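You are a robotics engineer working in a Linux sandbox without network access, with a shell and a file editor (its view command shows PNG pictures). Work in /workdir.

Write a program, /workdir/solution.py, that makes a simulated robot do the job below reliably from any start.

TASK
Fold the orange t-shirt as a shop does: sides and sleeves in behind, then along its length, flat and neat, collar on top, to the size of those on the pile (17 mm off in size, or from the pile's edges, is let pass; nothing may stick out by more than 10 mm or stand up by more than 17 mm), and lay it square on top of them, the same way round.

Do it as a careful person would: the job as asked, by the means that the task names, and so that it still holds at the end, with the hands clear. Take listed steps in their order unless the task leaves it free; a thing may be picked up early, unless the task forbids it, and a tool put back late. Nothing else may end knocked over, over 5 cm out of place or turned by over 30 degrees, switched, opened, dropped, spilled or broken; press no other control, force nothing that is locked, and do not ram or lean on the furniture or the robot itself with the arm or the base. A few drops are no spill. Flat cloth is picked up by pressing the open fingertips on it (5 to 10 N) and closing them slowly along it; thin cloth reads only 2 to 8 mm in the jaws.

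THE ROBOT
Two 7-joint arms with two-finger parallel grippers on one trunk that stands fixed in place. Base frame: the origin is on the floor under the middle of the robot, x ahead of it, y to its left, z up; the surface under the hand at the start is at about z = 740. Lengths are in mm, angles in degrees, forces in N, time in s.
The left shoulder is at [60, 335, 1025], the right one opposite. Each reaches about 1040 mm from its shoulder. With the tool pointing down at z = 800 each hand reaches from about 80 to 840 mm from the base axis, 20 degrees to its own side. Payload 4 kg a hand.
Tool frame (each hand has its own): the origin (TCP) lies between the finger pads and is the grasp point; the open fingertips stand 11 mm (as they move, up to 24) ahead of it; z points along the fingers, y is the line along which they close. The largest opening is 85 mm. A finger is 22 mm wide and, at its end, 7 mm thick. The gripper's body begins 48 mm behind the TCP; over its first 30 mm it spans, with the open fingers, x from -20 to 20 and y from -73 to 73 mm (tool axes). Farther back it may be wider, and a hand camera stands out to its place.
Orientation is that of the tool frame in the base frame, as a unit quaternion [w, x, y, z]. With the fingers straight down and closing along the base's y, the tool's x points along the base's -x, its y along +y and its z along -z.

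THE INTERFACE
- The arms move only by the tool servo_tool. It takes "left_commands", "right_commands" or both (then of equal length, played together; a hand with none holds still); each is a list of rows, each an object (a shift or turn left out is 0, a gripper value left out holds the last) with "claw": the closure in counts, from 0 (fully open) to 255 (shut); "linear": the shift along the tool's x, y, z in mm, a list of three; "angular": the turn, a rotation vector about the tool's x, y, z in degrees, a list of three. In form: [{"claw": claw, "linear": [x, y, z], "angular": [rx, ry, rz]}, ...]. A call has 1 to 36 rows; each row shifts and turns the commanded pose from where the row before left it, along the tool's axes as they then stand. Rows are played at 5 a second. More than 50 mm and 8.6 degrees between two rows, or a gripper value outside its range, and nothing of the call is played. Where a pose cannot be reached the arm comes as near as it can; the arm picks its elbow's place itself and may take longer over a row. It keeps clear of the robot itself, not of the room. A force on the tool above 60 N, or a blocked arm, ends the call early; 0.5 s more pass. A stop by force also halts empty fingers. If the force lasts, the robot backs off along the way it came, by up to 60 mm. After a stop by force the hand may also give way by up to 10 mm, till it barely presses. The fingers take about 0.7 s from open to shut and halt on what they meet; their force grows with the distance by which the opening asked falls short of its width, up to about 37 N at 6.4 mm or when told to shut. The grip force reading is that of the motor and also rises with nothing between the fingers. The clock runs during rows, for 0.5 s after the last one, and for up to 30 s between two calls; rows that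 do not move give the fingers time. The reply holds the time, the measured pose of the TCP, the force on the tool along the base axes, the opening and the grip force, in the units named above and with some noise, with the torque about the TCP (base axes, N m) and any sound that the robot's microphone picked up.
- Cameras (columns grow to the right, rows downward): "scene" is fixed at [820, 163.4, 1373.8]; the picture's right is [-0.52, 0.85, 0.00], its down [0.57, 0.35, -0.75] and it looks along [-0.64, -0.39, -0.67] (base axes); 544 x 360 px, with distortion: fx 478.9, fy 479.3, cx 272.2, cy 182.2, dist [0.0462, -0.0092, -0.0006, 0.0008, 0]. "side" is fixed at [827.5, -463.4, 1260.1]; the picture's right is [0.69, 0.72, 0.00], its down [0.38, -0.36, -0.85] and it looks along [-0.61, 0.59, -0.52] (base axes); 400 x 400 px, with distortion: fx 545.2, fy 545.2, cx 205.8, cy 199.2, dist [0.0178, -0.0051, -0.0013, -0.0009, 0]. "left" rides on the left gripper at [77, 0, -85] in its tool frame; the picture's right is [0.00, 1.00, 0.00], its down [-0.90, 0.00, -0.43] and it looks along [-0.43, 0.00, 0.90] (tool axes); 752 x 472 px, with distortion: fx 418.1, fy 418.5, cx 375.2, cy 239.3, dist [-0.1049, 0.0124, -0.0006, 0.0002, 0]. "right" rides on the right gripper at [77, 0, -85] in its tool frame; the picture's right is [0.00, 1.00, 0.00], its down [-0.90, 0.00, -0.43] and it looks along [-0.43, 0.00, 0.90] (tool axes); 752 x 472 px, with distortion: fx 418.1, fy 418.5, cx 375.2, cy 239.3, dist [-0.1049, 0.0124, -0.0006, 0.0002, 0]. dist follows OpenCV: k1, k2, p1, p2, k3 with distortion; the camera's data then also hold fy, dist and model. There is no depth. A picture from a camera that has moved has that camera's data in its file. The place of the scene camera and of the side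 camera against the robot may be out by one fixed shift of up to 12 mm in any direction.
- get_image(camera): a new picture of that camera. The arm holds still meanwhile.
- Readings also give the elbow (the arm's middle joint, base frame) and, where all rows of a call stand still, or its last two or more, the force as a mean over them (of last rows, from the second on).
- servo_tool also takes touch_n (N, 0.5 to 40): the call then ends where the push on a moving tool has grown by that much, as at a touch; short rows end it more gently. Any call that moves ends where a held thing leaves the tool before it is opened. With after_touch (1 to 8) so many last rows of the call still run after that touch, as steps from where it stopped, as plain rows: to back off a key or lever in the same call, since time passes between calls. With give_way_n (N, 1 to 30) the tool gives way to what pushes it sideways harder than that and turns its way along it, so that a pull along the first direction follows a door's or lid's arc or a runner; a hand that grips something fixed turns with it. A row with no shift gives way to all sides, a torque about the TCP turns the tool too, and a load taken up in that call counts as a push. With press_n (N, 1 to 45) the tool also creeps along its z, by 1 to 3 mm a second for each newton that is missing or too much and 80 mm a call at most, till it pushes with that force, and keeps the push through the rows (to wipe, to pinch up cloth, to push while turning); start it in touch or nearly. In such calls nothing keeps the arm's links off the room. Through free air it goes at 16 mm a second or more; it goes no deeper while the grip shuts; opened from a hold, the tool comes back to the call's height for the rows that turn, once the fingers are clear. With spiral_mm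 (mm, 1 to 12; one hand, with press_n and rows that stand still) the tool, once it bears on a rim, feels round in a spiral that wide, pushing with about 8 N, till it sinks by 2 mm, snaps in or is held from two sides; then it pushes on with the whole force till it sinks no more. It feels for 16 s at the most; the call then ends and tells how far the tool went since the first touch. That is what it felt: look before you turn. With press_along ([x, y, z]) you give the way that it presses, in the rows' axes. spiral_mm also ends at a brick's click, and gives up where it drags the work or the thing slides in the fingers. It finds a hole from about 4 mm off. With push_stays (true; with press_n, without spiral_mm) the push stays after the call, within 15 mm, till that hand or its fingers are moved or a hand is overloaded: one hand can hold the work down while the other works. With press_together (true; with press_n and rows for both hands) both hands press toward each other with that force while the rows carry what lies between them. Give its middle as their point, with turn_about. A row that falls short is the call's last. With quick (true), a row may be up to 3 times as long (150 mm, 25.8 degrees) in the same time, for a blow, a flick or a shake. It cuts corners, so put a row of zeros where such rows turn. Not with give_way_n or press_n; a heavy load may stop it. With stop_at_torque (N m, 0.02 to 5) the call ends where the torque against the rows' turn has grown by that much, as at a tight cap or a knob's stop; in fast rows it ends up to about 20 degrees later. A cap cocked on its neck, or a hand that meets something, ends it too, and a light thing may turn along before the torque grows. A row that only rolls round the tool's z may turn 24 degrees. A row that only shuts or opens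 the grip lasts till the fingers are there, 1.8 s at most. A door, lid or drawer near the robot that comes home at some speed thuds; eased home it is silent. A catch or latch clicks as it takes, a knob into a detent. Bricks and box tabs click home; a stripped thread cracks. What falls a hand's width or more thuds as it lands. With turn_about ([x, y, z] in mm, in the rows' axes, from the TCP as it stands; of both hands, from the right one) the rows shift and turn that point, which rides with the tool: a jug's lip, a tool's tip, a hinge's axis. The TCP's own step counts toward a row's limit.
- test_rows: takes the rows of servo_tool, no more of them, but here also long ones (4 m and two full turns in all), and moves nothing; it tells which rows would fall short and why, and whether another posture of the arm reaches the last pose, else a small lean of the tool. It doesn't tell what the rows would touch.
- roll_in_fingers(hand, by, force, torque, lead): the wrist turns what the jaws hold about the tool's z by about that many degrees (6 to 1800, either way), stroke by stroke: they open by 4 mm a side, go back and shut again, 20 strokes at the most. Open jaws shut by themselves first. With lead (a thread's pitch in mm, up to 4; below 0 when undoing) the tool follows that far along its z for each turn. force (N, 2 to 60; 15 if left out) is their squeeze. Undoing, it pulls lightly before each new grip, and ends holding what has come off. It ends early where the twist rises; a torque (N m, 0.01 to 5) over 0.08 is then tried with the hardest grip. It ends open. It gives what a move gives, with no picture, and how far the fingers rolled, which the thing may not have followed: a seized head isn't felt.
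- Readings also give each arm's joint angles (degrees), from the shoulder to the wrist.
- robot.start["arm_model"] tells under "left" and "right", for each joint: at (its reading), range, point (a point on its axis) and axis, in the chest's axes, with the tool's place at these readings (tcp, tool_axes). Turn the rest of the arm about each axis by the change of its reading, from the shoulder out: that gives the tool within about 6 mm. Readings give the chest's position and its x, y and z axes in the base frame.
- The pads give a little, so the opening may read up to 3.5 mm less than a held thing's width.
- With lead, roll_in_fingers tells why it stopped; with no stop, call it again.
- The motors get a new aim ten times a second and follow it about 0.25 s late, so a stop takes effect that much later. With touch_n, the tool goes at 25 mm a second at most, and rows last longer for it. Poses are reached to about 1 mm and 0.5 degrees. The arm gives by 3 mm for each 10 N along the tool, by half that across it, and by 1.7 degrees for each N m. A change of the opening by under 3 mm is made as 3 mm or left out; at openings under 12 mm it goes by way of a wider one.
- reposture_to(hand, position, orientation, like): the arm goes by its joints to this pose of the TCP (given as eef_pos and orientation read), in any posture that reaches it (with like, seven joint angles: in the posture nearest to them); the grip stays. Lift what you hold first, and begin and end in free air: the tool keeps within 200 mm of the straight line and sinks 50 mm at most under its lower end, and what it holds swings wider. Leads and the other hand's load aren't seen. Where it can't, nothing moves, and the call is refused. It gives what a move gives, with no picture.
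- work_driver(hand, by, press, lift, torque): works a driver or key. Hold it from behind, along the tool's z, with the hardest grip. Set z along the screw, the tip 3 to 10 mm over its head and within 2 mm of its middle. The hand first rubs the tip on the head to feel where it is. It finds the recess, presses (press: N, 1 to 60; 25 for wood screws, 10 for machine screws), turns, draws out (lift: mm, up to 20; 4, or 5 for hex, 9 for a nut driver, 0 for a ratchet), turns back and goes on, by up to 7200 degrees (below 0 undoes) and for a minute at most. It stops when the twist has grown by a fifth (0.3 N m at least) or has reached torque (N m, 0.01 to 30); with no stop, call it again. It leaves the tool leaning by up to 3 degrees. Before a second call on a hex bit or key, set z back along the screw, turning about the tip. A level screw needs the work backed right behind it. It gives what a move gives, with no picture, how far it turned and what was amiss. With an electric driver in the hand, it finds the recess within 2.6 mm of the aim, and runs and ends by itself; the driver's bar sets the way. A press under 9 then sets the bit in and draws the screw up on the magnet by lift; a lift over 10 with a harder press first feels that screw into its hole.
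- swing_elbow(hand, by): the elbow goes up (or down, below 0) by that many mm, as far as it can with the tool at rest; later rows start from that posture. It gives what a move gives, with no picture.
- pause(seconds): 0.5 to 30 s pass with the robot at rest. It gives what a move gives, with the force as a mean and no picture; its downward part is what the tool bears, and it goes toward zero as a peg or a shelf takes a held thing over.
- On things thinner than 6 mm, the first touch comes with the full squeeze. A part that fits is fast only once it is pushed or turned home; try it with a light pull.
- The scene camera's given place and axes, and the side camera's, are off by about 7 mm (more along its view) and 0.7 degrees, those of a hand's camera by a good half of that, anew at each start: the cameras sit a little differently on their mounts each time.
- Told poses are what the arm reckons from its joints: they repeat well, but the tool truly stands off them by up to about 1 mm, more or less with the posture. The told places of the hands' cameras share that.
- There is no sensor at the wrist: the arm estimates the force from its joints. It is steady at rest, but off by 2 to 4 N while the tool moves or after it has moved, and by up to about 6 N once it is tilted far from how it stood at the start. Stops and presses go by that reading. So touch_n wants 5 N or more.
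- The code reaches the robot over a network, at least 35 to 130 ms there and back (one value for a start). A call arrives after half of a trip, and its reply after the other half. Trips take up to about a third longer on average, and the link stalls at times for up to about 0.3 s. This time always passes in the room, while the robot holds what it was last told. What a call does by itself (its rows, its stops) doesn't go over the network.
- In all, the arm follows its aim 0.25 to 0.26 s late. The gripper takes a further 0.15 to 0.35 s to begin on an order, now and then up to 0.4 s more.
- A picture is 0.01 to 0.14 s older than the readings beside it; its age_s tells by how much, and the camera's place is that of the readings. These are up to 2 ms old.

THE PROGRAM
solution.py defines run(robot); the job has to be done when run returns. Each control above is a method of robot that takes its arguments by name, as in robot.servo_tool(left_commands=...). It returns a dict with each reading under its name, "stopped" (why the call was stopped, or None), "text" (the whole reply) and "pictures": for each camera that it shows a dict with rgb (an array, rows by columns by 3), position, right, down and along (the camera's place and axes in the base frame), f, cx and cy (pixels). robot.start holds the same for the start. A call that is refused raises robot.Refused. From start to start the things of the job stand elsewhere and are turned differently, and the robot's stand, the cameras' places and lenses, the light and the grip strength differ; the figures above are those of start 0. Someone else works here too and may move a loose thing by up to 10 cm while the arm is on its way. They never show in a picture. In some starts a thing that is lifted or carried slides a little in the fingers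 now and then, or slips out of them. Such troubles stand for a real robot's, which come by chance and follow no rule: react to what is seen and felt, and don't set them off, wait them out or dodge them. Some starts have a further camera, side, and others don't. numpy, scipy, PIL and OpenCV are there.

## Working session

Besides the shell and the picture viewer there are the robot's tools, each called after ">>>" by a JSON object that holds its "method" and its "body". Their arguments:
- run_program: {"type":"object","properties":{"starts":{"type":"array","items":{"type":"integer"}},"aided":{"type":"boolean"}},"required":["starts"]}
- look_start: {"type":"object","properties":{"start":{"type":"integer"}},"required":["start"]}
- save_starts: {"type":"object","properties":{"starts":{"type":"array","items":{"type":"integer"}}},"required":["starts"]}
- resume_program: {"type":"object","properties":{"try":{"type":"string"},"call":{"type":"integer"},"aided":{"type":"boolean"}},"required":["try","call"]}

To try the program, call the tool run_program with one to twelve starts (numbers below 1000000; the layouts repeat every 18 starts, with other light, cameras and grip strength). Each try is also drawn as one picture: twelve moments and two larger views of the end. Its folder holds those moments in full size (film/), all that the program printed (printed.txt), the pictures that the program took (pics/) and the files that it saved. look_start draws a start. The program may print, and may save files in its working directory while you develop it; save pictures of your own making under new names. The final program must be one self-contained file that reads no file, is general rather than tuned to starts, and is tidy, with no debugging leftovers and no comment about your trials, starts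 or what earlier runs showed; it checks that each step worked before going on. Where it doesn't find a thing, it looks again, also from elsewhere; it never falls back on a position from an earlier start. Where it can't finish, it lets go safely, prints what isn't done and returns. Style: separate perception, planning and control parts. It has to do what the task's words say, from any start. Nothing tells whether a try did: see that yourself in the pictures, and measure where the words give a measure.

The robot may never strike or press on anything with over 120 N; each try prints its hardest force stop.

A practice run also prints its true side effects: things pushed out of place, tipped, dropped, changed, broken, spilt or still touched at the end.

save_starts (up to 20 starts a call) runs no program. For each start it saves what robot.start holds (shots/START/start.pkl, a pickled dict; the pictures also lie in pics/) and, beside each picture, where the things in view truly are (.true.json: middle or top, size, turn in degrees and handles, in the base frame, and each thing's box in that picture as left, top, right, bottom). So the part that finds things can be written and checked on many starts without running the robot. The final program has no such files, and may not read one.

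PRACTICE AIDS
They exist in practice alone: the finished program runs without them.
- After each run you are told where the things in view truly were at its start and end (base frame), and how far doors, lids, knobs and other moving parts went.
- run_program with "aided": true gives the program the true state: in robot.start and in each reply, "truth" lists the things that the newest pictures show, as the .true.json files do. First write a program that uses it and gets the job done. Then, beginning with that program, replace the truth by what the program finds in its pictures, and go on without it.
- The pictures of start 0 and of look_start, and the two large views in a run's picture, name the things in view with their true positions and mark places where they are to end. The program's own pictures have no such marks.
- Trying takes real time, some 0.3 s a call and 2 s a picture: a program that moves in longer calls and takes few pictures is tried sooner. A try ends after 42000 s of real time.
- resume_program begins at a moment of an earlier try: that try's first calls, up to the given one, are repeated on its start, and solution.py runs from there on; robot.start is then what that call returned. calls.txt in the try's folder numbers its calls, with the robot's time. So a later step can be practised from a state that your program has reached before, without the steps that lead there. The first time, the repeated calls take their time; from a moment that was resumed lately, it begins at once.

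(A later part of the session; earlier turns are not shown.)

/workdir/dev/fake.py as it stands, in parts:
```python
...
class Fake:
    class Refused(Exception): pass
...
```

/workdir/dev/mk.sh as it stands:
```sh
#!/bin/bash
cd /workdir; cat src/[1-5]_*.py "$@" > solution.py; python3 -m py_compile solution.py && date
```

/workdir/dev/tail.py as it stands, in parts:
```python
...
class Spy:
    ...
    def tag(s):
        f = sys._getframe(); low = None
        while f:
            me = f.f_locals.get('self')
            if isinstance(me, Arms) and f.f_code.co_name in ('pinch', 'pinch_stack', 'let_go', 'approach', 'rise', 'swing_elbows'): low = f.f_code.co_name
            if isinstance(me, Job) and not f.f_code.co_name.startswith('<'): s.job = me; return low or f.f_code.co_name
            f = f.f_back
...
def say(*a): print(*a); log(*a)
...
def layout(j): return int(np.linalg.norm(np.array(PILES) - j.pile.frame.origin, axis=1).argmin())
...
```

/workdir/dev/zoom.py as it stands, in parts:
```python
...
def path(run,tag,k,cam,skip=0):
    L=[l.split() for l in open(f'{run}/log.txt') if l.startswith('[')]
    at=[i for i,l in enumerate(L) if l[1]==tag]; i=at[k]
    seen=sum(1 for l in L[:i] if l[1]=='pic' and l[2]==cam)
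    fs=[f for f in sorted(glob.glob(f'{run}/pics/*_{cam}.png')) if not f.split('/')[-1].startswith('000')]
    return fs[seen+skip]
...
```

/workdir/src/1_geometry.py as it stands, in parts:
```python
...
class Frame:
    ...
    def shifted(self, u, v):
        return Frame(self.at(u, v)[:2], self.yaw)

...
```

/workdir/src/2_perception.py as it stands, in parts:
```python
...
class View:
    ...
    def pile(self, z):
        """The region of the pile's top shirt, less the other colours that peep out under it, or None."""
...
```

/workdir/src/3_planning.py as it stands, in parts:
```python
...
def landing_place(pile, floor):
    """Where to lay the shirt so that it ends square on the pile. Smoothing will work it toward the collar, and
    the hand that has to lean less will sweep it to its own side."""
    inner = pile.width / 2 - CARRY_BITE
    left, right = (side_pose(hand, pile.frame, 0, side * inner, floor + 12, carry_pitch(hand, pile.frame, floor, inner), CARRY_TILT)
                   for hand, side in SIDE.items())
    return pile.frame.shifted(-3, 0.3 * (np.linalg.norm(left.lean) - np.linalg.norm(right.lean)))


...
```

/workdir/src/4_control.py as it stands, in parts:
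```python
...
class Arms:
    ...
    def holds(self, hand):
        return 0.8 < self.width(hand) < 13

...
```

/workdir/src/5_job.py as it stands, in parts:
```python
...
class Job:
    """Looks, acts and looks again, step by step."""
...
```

View /workdir/view/a.png

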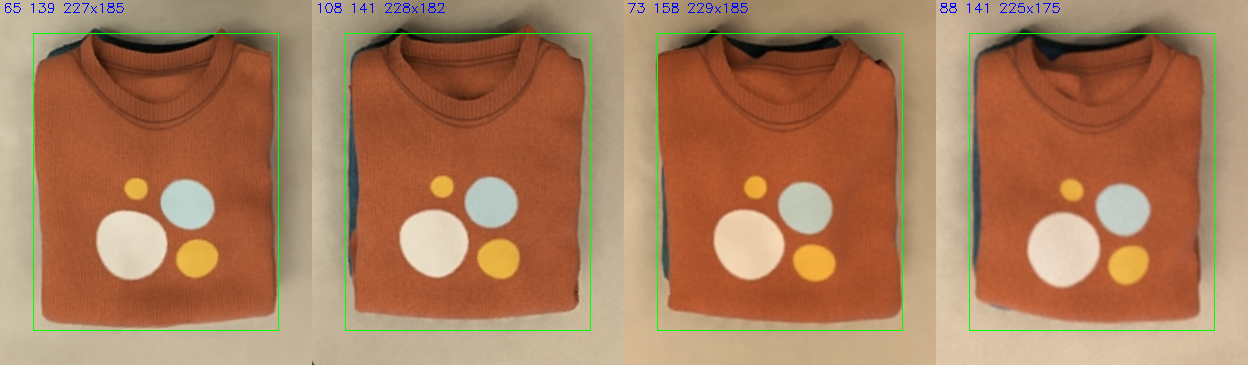

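```bash
cd /workdir && python3 - <<'E'
import sys; sys.path.insert(0,'dev'); from ed import *
sub('src/3_planning.py', "return pile.frame.shifted(-3, 0.3", "return pile.frame.shifted(-6, 0.3")
sub('src/3_planning.py', """Where to lay the shirt so that it ends square on the pile. Smoothing will work it toward the collar, and
    the hand that has to lean less will sweep it to its own side.""", """Where to lay the shirt so that it ends square on the pile. Laying and smoothing will work it toward the
    collar, and the hand that has to lean less will sweep it to its own side.""")
E
cat > dev/var2.py <<'E'


# forced broken-off calls (practice only)
def force_break(spy, tagname, nth, part):
    old, seen = spy.servo_tool, [0]
    def servo(**k):
        rows = k.get('left_commands') or []
        if spy.tag() == tagname and len(rows) > 8 and spy.job.arms.holds('left'):
            seen[0] += 1
            if seen[0] == nth:
                old(**{a: b[:int(part * len(rows))] for a, b in k.items()}); say('FORCED BREAK', tagname)
                raise spy.Refused('the controller broke the call off; the robot may have moved')
        return old(**k)
    spy.servo_tool = servo
_sides = Job.fold_sides
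def _fold_sides(j):
    spy, n = j.arms.robot, layout(j)
    if n == 12: force_break(spy, 'tow', 2, 0.7)
    if n == 9: force_break(spy, 'carry', 2, 0.6); force_break(spy, 'lay_over', 2, 0.7)
    _sides(j)
Job.fold_sides = _fold_sides
E
dev/mk.sh dev/tail.py dev/var2.py; timeout 500 python3 dev/fake.py 12 0 2>&1 | tail -12 | cut -c1-150
```

```text
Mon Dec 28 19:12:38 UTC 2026
PACK [474.1  23.3] -0.1  247 x 194 
PACK [-5.8  4.1] -0.1  249 x 195 
PACK [-5.9  4.1] -0.1  250 x 195 
MAP med 15 max 57 at [-12.3 -60.2]
PACK [-5.9  4.1] -0.0  249 x 195 
MAP med 17 max 65 at [-82.4  37.3]
PACK [-6.   4.1] -0.2  249 x 195 
MAP med 14 max 56 at [ 42.  -52.6]
The shirt measures 249 x 195 mm, the pile 221 x 182 mm; its edges are up to 20 mm off and it stands up by 42 mm.
Stopped: that is more than is let pass. Not done: making it flat and square.
i1.00 i1.00 i1.00 i1.00 i0.97 l0.00 l0.00 a0.00 i1.00 i1.00 i1.00 i1.00 i0.99 l0.00 l0.00 a0.00
FAKE end: on pile frame [-130.1  -93.3] [118.4 101.1] t=246 calls=173
```

>>> {"method": "run_program", "body": {"starts": [84,63,126,64,69,60], "aided": true}}

```text
start 84: the program ran to its end; ended at 252 s after 131 calls; force stops 0; side effects: none; picture: runs/018_start84/film.png
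truly, at the start (base frame, mm): orange t-shirt middle [501.0, 66.0, 742.0], its own corners (two of the hem, then the upper outer ends) [[254.0, -77.0, 742.0], [287.0, 254.0, 742.0], [641.0, 305.0, 743.0], [590.0, -197.0, 743.0]], the middle of its top edge [703.0, 45.0, 742.0], 100% lying open; folded blue t-shirt middle [410.0, -430.0, 771.0], turned -117.0 degrees; folded teal t-shirt middle [419.0, -426.0, 750.0], turned -120.0 degrees
truly, at the end (base frame, mm): orange t-shirt middle [402.0, -425.0, 794.0], its own corners (two of the hem, then the upper outer ends) [[487.0, -439.0, 793.0], [467.0, -479.0, 791.0], [431.0, -454.0, 789.0], [400.0, -483.0, 796.0]], the middle of its top edge [496.0, -477.0, 783.0], 26% lying open; folded blue t-shirt middle [411.0, -430.0, 771.0], turned -117.0 degrees; folded teal t-shirt middle [419.0, -426.0, 750.0], turned -120.0 degrees
STOP 13 measure_pile stopped in row 23 (right hand): the force on the tool changed by as mu
FOLDS [284.8   3.8] -0.6 -1 [87.2 88.5]
FOLDS [283.    6.7] -0.7 -1 1 [90.2 89.9] [81.9 88.3]
PACK [364.8   5.7] -178.9  226 x 182 top 37
FORCED BREAK tow
Setback: the controller broke the call off; the robot may have moved.
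PACK [465.9  39.3] 2.5  225 x 179 top 37
PACK [-2.  -0.5] -0.2  222 x 181 top 32
PACK [-0.4  0.4] -0.7  224 x 180 top 30
MAP med 28 max 34 at [  7.8 -19.7]
The shirt measures 224 x 180 mm, the pile 220 x 180 mm; its edges are up to 2 mm off and it stands up by 6 mm.
The folded shirt lies on the pile.
i1.00 i1.00 i1.00 i0.99 i0.85 l0.00 l0.05 a0.00

start 63: the program ran to its end; ended at 272 s after 150 calls; force stops 0; side effects: none; picture: runs/018_start63/film.png
truly, at the start (base frame, mm): orange t-shirt middle [509.0, 61.0, 742.0], its own corners (two of the hem, then the upper outer ends) [[329.0, -160.0, 742.0], [242.0, 161.0, 742.0], [553.0, 334.0, 743.0], [686.0, -153.0, 743.0]], the middle of its top edge [705.0, 114.0, 742.0], 100% lying open; folded blue t-shirt middle [493.0, -341.0, 771.0], turned -94.0 degrees; folded teal t-shirt middle [503.0, -341.0, 750.0], turned -96.0 degrees
truly, at the end (base frame, mm): orange t-shirt middle [482.0, -342.0, 795.0], its own corners (two of the hem, then the upper outer ends) [[566.0, -332.0, 798.0], [559.0, -363.0, 793.0], [513.0, -378.0, 791.0], [510.0, -393.0, 802.0]], the middle of its top edge [592.0, -338.0, 783.0], 26% lying open; folded blue t-shirt middle [493.0, -340.0, 771.0], turned -94.0 degrees; folded teal t-shirt middle [503.0, -341.0, 750.0], turned -96.0 degrees
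STOP 13 measure_pile stopped in row 24 (right hand): the force on the tool changed by as mu
FOLDS [283.5   0.1] 0.5 -1 [78.9 87.2]
FORCED BREAK lay_over
Setback: the controller broke the call off; the robot may have moved.
FOLDS [281.2  -0.2] 0.9 -1 1 [79.  88.1] [84.3 95.6]
STOP 53 lay_over stopped in row 4 (right hand): the held thing left the tool; the comma
Setback: the cloth slipped out of a hand.
PACK [503.5   9. ] -178.1  441 x 177 top 27
FOLDS [278.1  -0.2] 2.1 -1 1 [83.8 90.1] [84.2 88.6]
PACK [364.4   2.5] -178.8  223 x 179 top 40
PACK [469.8  36.6] 4.6  224 x 178 top 38
PACK [-3.  -1.1] 2.3  228 x 186 top 38
PACK [-1.9 -1. ] 3.4  230 x 186 top 31
MAP med 26 max 34 at [  7.9 -58.3]
The shirt measures 230 x 186 mm, the pile 221 x 180 mm; its edges are up to 8 mm off and it stands up by 8 mm.
The folded shirt lies on the pile.
i1.00 i1.00 i1.00 i0.97 i0.90 i0.81 l0.00 l0.10 a0.00

start 126: the program ran to its end; ended at 258 s after 136 calls; force stops 0; side effects: none; picture: runs/018_start126/film.png
truly, at the start (base frame, mm): orange t-shirt middle [488.0, -122.0, 742.0], its own corners (two of the hem, then the upper outer ends) [[292.0, -329.0, 742.0], [229.0, -2.0, 742.0], [553.0, 148.0, 743.0], [648.0, -348.0, 743.0]], the middle of its top edge [687.0, -83.0, 742.0], 100% lying open; folded blue t-shirt middle [442.0, -524.0, 771.0], turned -120.0 degrees; folded teal t-shirt middle [450.0, -521.0, 750.0], turned -123.0 degrees; glazed planter middle [835.0, 390.0, 825.0], turned -90.0 degrees
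truly, at the end (base frame, mm): orange t-shirt middle [439.0, -517.0, 795.0], its own corners (two of the hem, then the upper outer ends) [[520.0, -541.0, 794.0], [500.0, -576.0, 791.0], [495.0, -492.0, 795.0], [445.0, -555.0, 791.0]], the middle of its top edge [530.0, -572.0, 783.0], 26% lying open; folded blue t-shirt middle [442.0, -523.0, 771.0], turned -120.0 degrees; folded teal t-shirt middle [450.0, -521.0, 750.0], turned -123.0 degrees
STOP 17 measure_pile stopped in row 24 (right hand): the force on the tool changed by as mu
FOLDS [288.9  -2.2] 0.3 1 [86.4 90. ]
FOLDS [285.8  -4.1] -0.2 1 -1 [86.6 91.9] [88.4 90.9]
PACK [366.   -3.5] 179.2  230 x 186 top 33
PACK [469.1  25.4] 3.3  223 x 181 top 35
PACK [1.1 0.7] -0.6  218 x 194 top 37
PACK [3.2 1.8] -0.1  223 x 194 top 33
MAP med 28 max 36 at [-51.3 -52.1]
The shirt measures 223 x 194 mm, the pile 223 x 181 mm; its edges are up to 8 mm off and it stands up by 8 mm.
The folded shirt lies on the pile.
i1.00 i1.00 i1.00 i1.00 i0.85 l0.00 l0.00 a0.00

start 64: the program ran to its end; ended at 246 s after 133 calls; force stops 0; side effects: none; picture: runs/018_start64/film.png
truly, at the start (base frame, mm): orange t-shirt middle [548.0, 72.0, 742.0], its own corners (two of the hem, then the upper outer ends) [[323.0, -103.0, 742.0], [310.0, 230.0, 742.0], [653.0, 329.0, 743.0], [673.0, -176.0, 743.0]], the middle of its top edge [751.0, 80.0, 742.0], 100% lying open
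truly, at the end (base frame, mm): orange t-shirt middle [553.0, -423.0, 794.0], its own corners (two of the hem, then the upper outer ends) [[614.0, -358.0, 796.0], [634.0, -402.0, 791.0], [578.0, -405.0, 786.0], [595.0, -457.0, 794.0]], the middle of its top edge [647.0, -360.0, 783.0], 27% lying open; folded blue t-shirt middle [570.0, -416.0, 771.0], turned -61.0 degrees; folded teal t-shirt middle [576.0, -412.0, 750.0], turned -64.0 degrees
STOP 15 measure_pile stopped in row 24 (right hand): the force on the tool changed by as mu
FOLDS [310.   11.4] -2.5 -1 [84.7 81.3]
FOLDS [307.  14.] -1.8 -1 1 [90.6 82.6] [81.  96.2]
PACK [389.3   8.2] -179.1  224 x 185 top 36
PACK [472.   40.2] 5.5  230 x 181 top 38
PACK [-8.2  1.9] -0.5  230 x 188 top 33
PACK [-6.2  2.5] 0.1  232 x 188 top 31
MAP med 28 max 36 at [-100.9    8. ]
The shirt measures 232 x 188 mm, the pile 222 x 182 mm; its edges are up to 11 mm off and it stands up by 8 mm.
The folded shirt lies on the pile.
i1.00 i1.00 i1.00 i0.97 i0.86 l0.00 l0.00 a0.00

start 69: the program ran to its end; ended at 287 s after 152 calls; force stops 0; side effects: none; picture: runs/018_start69/film.png
truly, at the start (base frame, mm): orange t-shirt middle [518.0, -46.0, 742.0], its own corners (two of the hem, then the upper outer ends) [[304.0, -234.0, 742.0], [272.0, 97.0, 742.0], [608.0, 216.0, 743.0], [657.0, -286.0, 743.0]], the middle of its top edge [720.0, -27.0, 742.0], 100% lying open; folded blue t-shirt middle [465.0, -445.0, 771.0], turned -65.0 degrees; folded teal t-shirt middle [472.0, -439.0, 750.0], turned -67.0 degrees
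truly, at the end (base frame, mm): orange t-shirt middle [458.0, -447.0, 793.0], its own corners (two of the hem, then the upper outer ends) [[530.0, -380.0, 792.0], [554.0, -434.0, 791.0], [453.0, -392.0, 798.0], [487.0, -389.0, 791.0]], the middle of its top edge [550.0, -431.0, 795.0], 27% lying open; folded blue t-shirt middle [465.0, -445.0, 771.0], turned -65.0 degrees; folded teal t-shirt middle [472.0, -439.0, 750.0], turned -67.0 degrees
STOP 13 measure_pile stopped in row 23 (right hand): the force on the tool changed by as mu
FOLDS [288.1  -6.5] 1.5 1 [80.3 83.9]
FOLDS [286.   -8.2] 1.0 1 -1 [82.5 84.5] [91.3 93.5]
STOP 51 lay_over stopped in row 4 (right hand): the held thing left the tool; the comma
Setback: the cloth slipped out of a hand.
PACK [504.   -6.4] -177.9  429 x 177 top 31
FOLDS [287.4 -10.6] 2.2 1 -1 [86.2 79.1] [93.9 89.1]
PACK [380.   -8.5] -177.5  226 x 188 top 48
PACK [460.1  34.4] 9.6  220 x 185 top 43
PACK [-2.1 -2.7] -3.7  212 x 196 top 38
PACK [-1.2 -3.8] -3.8  214 x 199 top 32
MAP med 26 max 35 at [ 43.1 -29. ]
The shirt measures 214 x 199 mm, the pile 222 x 181 mm; its edges are up to 16 mm off and it stands up by 9 mm.
Stopped: that is more than is let pass. Not done: making it flat and square.
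i1.00 i1.00 i1.00 i0.78 i0.65 i0.83 l0.00 l0.00 a0.00

start 60: the program ran to its end; ended at 266 s after 135 calls; force stops 0; side effects: none; picture: runs/018_start60/film.png
truly, at the start (base frame, mm): orange t-shirt middle [526.0, 97.0, 742.0], its own corners (two of the hem, then the upper outer ends) [[315.0, -95.0, 742.0], [277.0, 236.0, 742.0], [611.0, 361.0, 743.0], [669.0, -141.0, 743.0]], the middle of its top edge [728.0, 120.0, 742.0], 100% lying open; folded blue t-shirt middle [435.0, -431.0, 771.0], turned -90.0 degrees; folded teal t-shirt middle [445.0, -428.0, 750.0], turned -93.0 degrees; glazed planter middle [885.0, 540.0, 825.0], turned -90.0 degrees
truly, at the end (base frame, mm): orange t-shirt middle [422.0, -431.0, 794.0], its own corners (two of the hem, then the upper outer ends) [[504.0, -407.0, 791.0], [500.0, -455.0, 790.0], [465.0, -451.0, 790.0], [450.0, -487.0, 796.0]], the middle of its top edge [532.0, -423.0, 783.0], 26% lying open; folded blue t-shirt middle [435.0, -431.0, 771.0], turned -90.0 degrees; folded teal t-shirt middle [445.0, -428.0, 750.0], turned -93.0 degrees
STOP 17 measure_pile stopped in row 24 (right hand): the force on the tool changed by as mu
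FOLDS [289.2   7.6] -1.5 -1 [79.9 85.9]
FOLDS [286.3   9. ] -0.9 -1 1 [81.5 86.2] [85.5 96.6]
PACK [360.6  11.6] -176.8  231 x 184 top 35
PACK [469.9  55.3] 4.8  229 x 178 top 40
PACK [-2.7 -1.3] -0.2  229 x 186 top 36
PACK [-1.7  0.2] 0.1  231 x 189 top 31
MAP med 28 max 38 at [-98.9  43.3]
The shirt measures 231 x 189 mm, the pile 223 x 181 mm; its edges are up to 6 mm off and it stands up by 10 mm.
The folded shirt lies on the pile.
i1.00 i1.00 i1.00 i0.94 i0.79 l0.00 l0.01 a0.00
```

```bash
cd /workdir && ls runs | tail -8 && cat runs/018_start69/printed.txt | head -60 && cat src/5_job.py
```

```text
017_start88
017_start90
018_start126
018_start60
018_start63
018_start64
018_start69
018_start84
STOP 13 measure_pile stopped in row 23 (right hand): the force on the tool changed by as mu
FOLDS [288.1  -6.5] 1.5 1 [80.3 83.9]
FOLDS [286.   -8.2] 1.0 1 -1 [82.5 84.5] [91.3 93.5]
STOP 51 lay_over stopped in row 4 (right hand): the held thing left the tool; the comma
Setback: the cloth slipped out of a hand.
PACK [504.   -6.4] -177.9  429 x 177 top 31
FOLDS [287.4 -10.6] 2.2 1 -1 [86.2 79.1] [93.9 89.1]
PACK [380.   -8.5] -177.5  226 x 188 top 48
PACK [460.1  34.4] 9.6  220 x 185 top 43
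PACK [-2.1 -2.7] -3.7  212 x 196 top 38
PACK [-1.2 -3.8] -3.8  214 x 199 top 32
MAP med 26 max 35 at [ 43.1 -29. ]
The shirt measures 214 x 199 mm, the pile 222 x 181 mm; its edges are up to 16 mm off and it stands up by 9 mm.
Stopped: that is more than is let pass. Not done: making it flat and square.
i1.00 i1.00 i1.00 i0.78 i0.65 i0.83 l0.00 l0.00 a0.00
# ================================================================ the job

TRIES = 3
SIZE_TOLERANCE = 17.0
BUMP_TOLERANCE = 17.0


class Job:
    """Looks, acts and looks again, step by step."""

    def __init__(self, robot):
        self.arms = Arms(robot)
        self.mounts = {hand: np.zeros(6) for hand in HANDS}
        self.shirt = self.pack = self.pile = self.pile_top = None
        self.table = TABLE  # as the arms feel it

    def steps(self):
        return [('finding the shirt and the pile', self.survey),
                ('folding the sides in', self.fold_sides),
                ('folding the shirt along its length', self.fold_length),
                ('turning it the way of the pile', self.turn_round),
                ('laying it on the pile', self.stack),
                ('making it flat and square', self.finish)]

    # ---- looking

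    def view(self, hand):
        return View(hand, self.arms.picture(hand), self.mounts[hand], self.arms.width(hand) > FULLY_OPEN - 5)

    def look(self, hand, place, height, aside=0.0):
        """A view from over a place, with the other hand out of the way."""
        self.arms.rise()
        if self.arms.pose('left').tip[1] < -100:  # the left arm reaches across the right one: it leaves first
            self.arms.go({'left': Pose(vector(420, 0, 980), 180)})
        self.arms.swing_elbows(0, 35)
        self.arms.go({each: viewpoint(hand, place, height, aside) if each == hand else parked(each) for each in HANDS})
        return self.view(hand)

    def find(self, name, hand, region_of, place, height, in_view=0.9):
        """The edges of a thing near a place. Where too little of it is in view, looks again from elsewhere."""
        for higher, aside in ((0, 0), (30, 0), (30, 120), (30, -120)):
            view = self.look(hand, place, height + higher, aside)
            region = region_of(view, place[2])
            if region is not None:
                if region[1].mean() > in_view:
                    return view.edges(region, place[2])
                place = vector(*view.on_plane(region[0], place[2]).mean(0), place[2])
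        raise Failure(f'the {name} is not to be seen')

    def see_shirt(self, guesses, new_side=None):
        """Looks at the shirt and takes the guess about its folds that fits best."""
        middle = guesses[0].frame.at(guesses[0].length / 2, 0, TABLE + 5)
        points = self.find('shirt', 'left', View.orange, middle, 415, in_view=0.7)
        fits = [fit_shirt(guess, points, new_side) for guess in guesses]
        self.shirt, miss = min(fits, key=lambda fit: fit[1] + 0.3 * len(fit[0].folds))
        if miss > 6:
            raise Failure('the shirt lies rumpled')

    def see_pack(self, near, floor=TABLE):
        self.pack = fit_pack(self.find('shirt', 'right', View.orange, near.at(0, 0, floor + 11), 330), near.yaw)

    def see_pile(self, near):
        self.pile = fit_pack(self.find('pile', 'right', View.pile, vector(*near[:2], self.pile_top - 10), 310))

    def check_unmoved(self, thing, z, hands):
        if share_in_place([self.view(hand) for hand in hands], thing, z) < 0.4:
            raise Setback('the shirt has been moved')

    def is_folded(self):
        """Whether the shirt has roughly the pile's size; a narrower one leaves no room for two hands."""
        return abs(self.pack.length - self.pile.length) < 40 and -20 < self.pack.width - self.pile.width < 26

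    # ---- steps

    def survey(self):
        for sweep in range(TRIES):
            views = []
            for stage in survey_stages(sweep):
                self.arms.go(stage)
                views += [self.view(hand) for hand in HANDS]
            found = survey_shirt(views, TABLE + 2)
            pile = np.vstack([view.edges(view.pile(TABLE + 30), TABLE + 30) for view in views])
            if found and found[2] < 2.5 and len(pile):
                self.shirt, self.mounts, _ = found
                return self.measure_pile(np.median(pile, 0))
        raise Failure('the shirt or the pile is not to be seen')

    def measure_pile(self, near):
        """Finds the pile's outline, and its height by a light touch."""
        self.pile_top = TABLE + 40
        for _ in range(TRIES):
            self.see_pile(near)
            near = self.pile.frame.origin
            self.arms.go({'right': in_reach('right', Pose(vector(*near, TABLE + 100), -180, width=0))})
            top = self.arms.feel('right', 88)
            if top is not None:
                self.pile_top = top
                return self.see_pile(near)
        raise Failure('the pile is not to be felt')

    def fold_sides(self):
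        place = folding_place(self.shirt, self.pile)
        first = -1 if self.shirt.frame.at(self.shirt.length / 2, 0)[1] > place.origin[1] else 1
        for side in (first, -first):
            line = side_fold_line(self.shirt, side, self.pile.width)
            for _ in range(TRIES):
                self.attempt(self.fold_side, side, line, None if self.shirt.folds else place)
                self.see_shirt([self.shirt.folded(side, line), self.shirt], side)
                if not side_grips(self.shirt, side):
                    break
            if side not in self.shirt.folds or np.abs(self.shirt.folds[side] - line).max() > 30:
                raise Failure('a side would not fold in')

    def fold_side(self, side, line, place):
        grips = side_grips(self.shirt, side)
        self.arms.swing_elbows(25, 10)  # one hand is to pass under the other arm
        self.arms.go({hand: parked(hand) for hand in HANDS if hand not in grips})
        self.arms.approach(grips)
        self.check_unmoved(self.shirt, TABLE + 3, grips)
        self.arms.pinch(grips, 8, 7)
        poses = self.arms.poses(grips)
        self.table = np.mean([pose.tip[2] for pose in poses.values()]) - 2
        if place is not None:
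            paths = drag_paths(poses, self.shirt.frame, place)
            self.arms.follow(paths)
            poses, self.shirt = {hand: path[-1] for hand, path in paths.items()}, replace(self.shirt, frame=place)
        self.lay_over(poses, side_fold_paths(poses, self.shirt, side, line, place is not None), 16, 0.55)

    def lay_over(self, starts, paths, opening, no_return):
        """Follows a fold's arcs and lets go. After a slip the other hand takes the fold back, or ends it."""
        try:
            self.arms.follow(paths)
        except Slipped as slip:
            print(f'Setback: {slip}.')
            holding = {hand: self.arms.holds(hand) for hand in paths}
            paths = rest_of_fold(starts, paths, holding, slip.part, slip.part < no_return)
            self.arms.follow(paths)
        self.arms.let_go({hand: level(path[-1].tip - path[0].tip) for hand, path in paths.items()}, opening)

    def fold_length(self):
        for _ in range(TRIES):
            self.attempt(self.fold_collar_over)
            midline = self.shirt.midline
            self.see_pack(Frame(midline.at(self.pile.length / 2, 0)[:2], midline.yaw + 180))
            if self.is_folded():
                return
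            self.see_shirt([self.shirt])
        raise Failure('the collar end would not fold over')

    def fold_collar_over(self):
        grips = shoulder_grips(self.shirt)
        self.arms.approach(grips)
        self.check_unmoved(self.shirt, TABLE + 6, grips)
        self.arms.pinch(grips, 9, 10)
        poses = self.arms.poses(grips)
        self.lay_over(poses, length_fold_paths(poses, self.shirt, self.pile.length + 3), 20, 0.75)

    def turn_round(self):
        for _ in range(TRIES + 1):
            self.attempt(self.tow)
            self.see_pack(self.pack.frame)
            if not self.is_folded():
                raise Failure('the folded shirt has come undone')
            if abs(self.pack.frame.yaw) < 25:
                return
        raise Failure('the folded shirt would not turn')

    def tow(self):
        grips, ahead = {'left': tow_grip(self.pack)}, tow_heading(self.pack)
        self.arms.go({'right': parked('right')})
        self.arms.approach(grips)
        self.check_unmoved(self.pack, TABLE + 12, grips)
        self.arms.pinch(grips, 8, 22)
        start = self.arms.pose('left')
        try:
            self.arms.follow({'left': tow_path(start, ahead)})
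        finally:
            end = self.arms.pose('left')
            self.pack.frame = Frame(end.tip[:2], ahead + end.yaw - start.yaw + 180).shifted(self.pack.length / 2 - 20, 0)
        self.arms.let_go({'left': -self.pack.frame.u}, TOW_BITE + 5)

    def stack(self):
        for bite in CARRY_BITE + 4 * np.arange(TRIES + 1):
            self.see_pile(self.pile.frame.origin)
            if self.attempt(self.carry, bite):
                self.see_pack(self.pile.frame, self.pile_top)
            else:
                self.see_pack(self.pack.frame)
            if not self.is_folded():
                raise Failure('the folded shirt has come undone')
            if np.linalg.norm(self.pack.frame.origin - self.pile.frame.origin) < 50:
                return
        raise Failure('the folded shirt could not be carried')

    def carry(self, bite):
        start, goal = self.pack.frame, landing_place(self.pile, self.pile_top)
        grips, pitches = carry_grips(self.pack, goal, self.pile_top, bite)
        self.arms.go({'right': grips['right'].hovering(0).moved(UP * 220)})
        self.arms.approach(grips)
        self.check_unmoved(self.pack, TABLE + 18, grips)
        self.arms.pinch_stack(grips, 10, self.table)
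        sling = Sling({hand: start.local(pose.tip) for hand, pose in self.arms.poses(grips).items()}, pitches)
        self.arms.go(*(sling.hanging(start, TABLE, height, 17) for height in (18, 28, 40)))
        if any(share_left_lying(self.view(hand), start, *sling.spots[hand], SIDE[hand]) > 0.5 for hand in HANDS):
            self.set_down(sling, start, TABLE, 40)
            raise Setback('a hand missed the lower half of the folded shirt')
        height = self.pile_top + CARRY_RISE - TABLE
        way = [sling.hanging(start, TABLE, step) for step in np.linspace(60, height, 5)]
        way += [sling.hanging(frame, TABLE, height) for frame in start.glide(goal, 33)]
        try:
            self.arms.go(*way)
        except Slipped:
            self.drape(sling, start)
            raise
        if share_astray([self.view(hand) for hand in HANDS], self.pile, self.pile_top - 10) > 0.2:
            self.arms.go(*way[:3:-1])
            self.set_down(sling, start, TABLE, height)
            raise Setback('the pile has been moved')
        self.set_down(sling, goal, self.pile_top, CARRY_RISE)

    def set_down(self, sling, frame, floor, height):
        """The hands let go in turn. The other one keeps the shirt from sliding: by its grip, or by pressing on it."""
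        self.arms.go(*sling.laying(frame, floor, height))
        self.arms.follow({'right': sling.letting_go('right', frame, floor)})
        self.arms.follow({'right': [smoothing_poses(frame, floor, 0, 60, step)['right'] for step in (60, 45, 30, 18)]})
        self.arms.press(['right'], 7, push_stays=True)
        self.arms.follow({'left': sling.letting_go('left', frame, floor)})
        self.arms.play({'right': stroke(self.arms.pose('right'), np.zeros(3))})

    def drape(self, sling, frame):
        """After a slip, the hand that still holds the shirt lays it back on the table."""
        for hand, other in (HANDS, HANDS[::-1]):
            if self.arms.holds(hand):
                self.arms.rise(TABLE + 220)
                self.arms.go({hand: sling.draping(hand, frame)[0], other: parked(other)})
                self.arms.follow({hand: sling.draping(hand, frame) + sling.letting_go(hand, frame, TABLE)})
                return

    def finish(self):
        stations, spread = (0, 60, -60), 68
        for _ in range(TRIES):
            self.smooth(stations, spread)
            (u, v), bump = self.highest_spot()
            if bump < BUMP_TOLERANCE - 5:
                break
            stations, spread = (np.clip(u, -65, 65),), np.clip(abs(v), 45, 72)
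        misfit = edge_misfit(self.pack, self.pile)
        print(f'The shirt measures {self.pack.length:.0f} x {self.pack.width:.0f} mm, the pile {self.pile.length:.0f} x '
              f'{self.pile.width:.0f} mm; its edges are up to {misfit:.0f} mm off and it stands up by {bump:.0f} mm.')
        missize = max(abs(self.pack.length - self.pile.length), abs(self.pack.width - self.pile.width))
        if bump > BUMP_TOLERANCE or max(misfit, missize) > SIZE_TOLERANCE:
            raise Failure('that is more than is let pass')

    def smooth(self, stations, spread):
        """At each station along the shirt both hands press on it and draw it a little to the sides."""
        frame, floor = self.pack.frame, self.pile_top
        self.arms.go({'right': smoothing_poses(frame, floor, stations[0], spread + 30, 150)['right']})
        self.arms.go(smoothing_poses(frame, floor, stations[0], spread + 30, 120))
        for u in stations:
            self.arms.go(*(smoothing_poses(frame, floor, u, spread, height) for height in (55, 35, 18)), step=25)
            self.arms.press(HANDS, 6)
            self.arms.play({hand: stroke(pose, frame.v * SIDE[hand]) for hand, pose in self.arms.poses(HANDS).items()})

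    def highest_spot(self):
        """Where the shirt on the pile is highest, and by how much that stands over the rest of it."""
        self.see_pack(self.pack.frame, self.pile_top)
        views = []
        for aside in (0, -70, 70):
            self.arms.go({'right': viewpoint('right', self.pack.frame.at(0, 0, self.pile_top + 18), 230 if aside else 300, aside)})
            views.append(self.view('right'))
        spots, heights = height_map(views, self.pack, self.pile_top)
        return spots[heights.argmax()], heights.max() - np.median(heights)

    # ---- mishaps

    def attempt(self, step, *arguments):
        """Runs a step and tells whether it went through. If not, the hands end empty and clear."""
        try:
            step(*arguments)
            return True
        except Setback as setback:
            print(f'Setback: {setback}.')
            self.put_down()
            return False

    def put_down(self):
        """Lowers whatever the hands hold onto what lies under them, opens them and draws them clear."""
        holding = {hand: pose for hand, pose in self.arms.poses(HANDS).items() if self.arms.holds(hand)}
        try:
            self.arms.go({hand: in_reach(hand, pose.at_height(min(pose.tip[2], self.floor_at(pose.tip) + 25)))
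                          for hand, pose in holding.items()}, step=20)
        except Setback:
            pass
        self.arms.play({hand: [pose] + [pose.moved(UP * up * (pose.tip[2] < CLEAR), width=45) for up in (2, 4, 6, 8, 25, 60, 100, 140)]
                        for hand, pose in self.arms.poses(HANDS).items()})

    def floor_at(self, place):
        over_pile = self.pile is not None and gap_to(self.pile.outline, self.pile.frame.local(place[None]))[0] < 40
        return self.pile_top if over_pile else TABLE


def run(robot):
    job = Job(robot)
    steps = job.steps()
    for index, (_, step) in enumerate(steps):
        try:
            step()
        except (Failure, Setback, robot.Refused) as trouble:
            job.put_down()
            print(f'Stopped: {trouble}. Not done: ' + '; '.join(name for name, _ in steps[index:]) + '.')
            return
    print('The folded shirt lies on the pile.')
```

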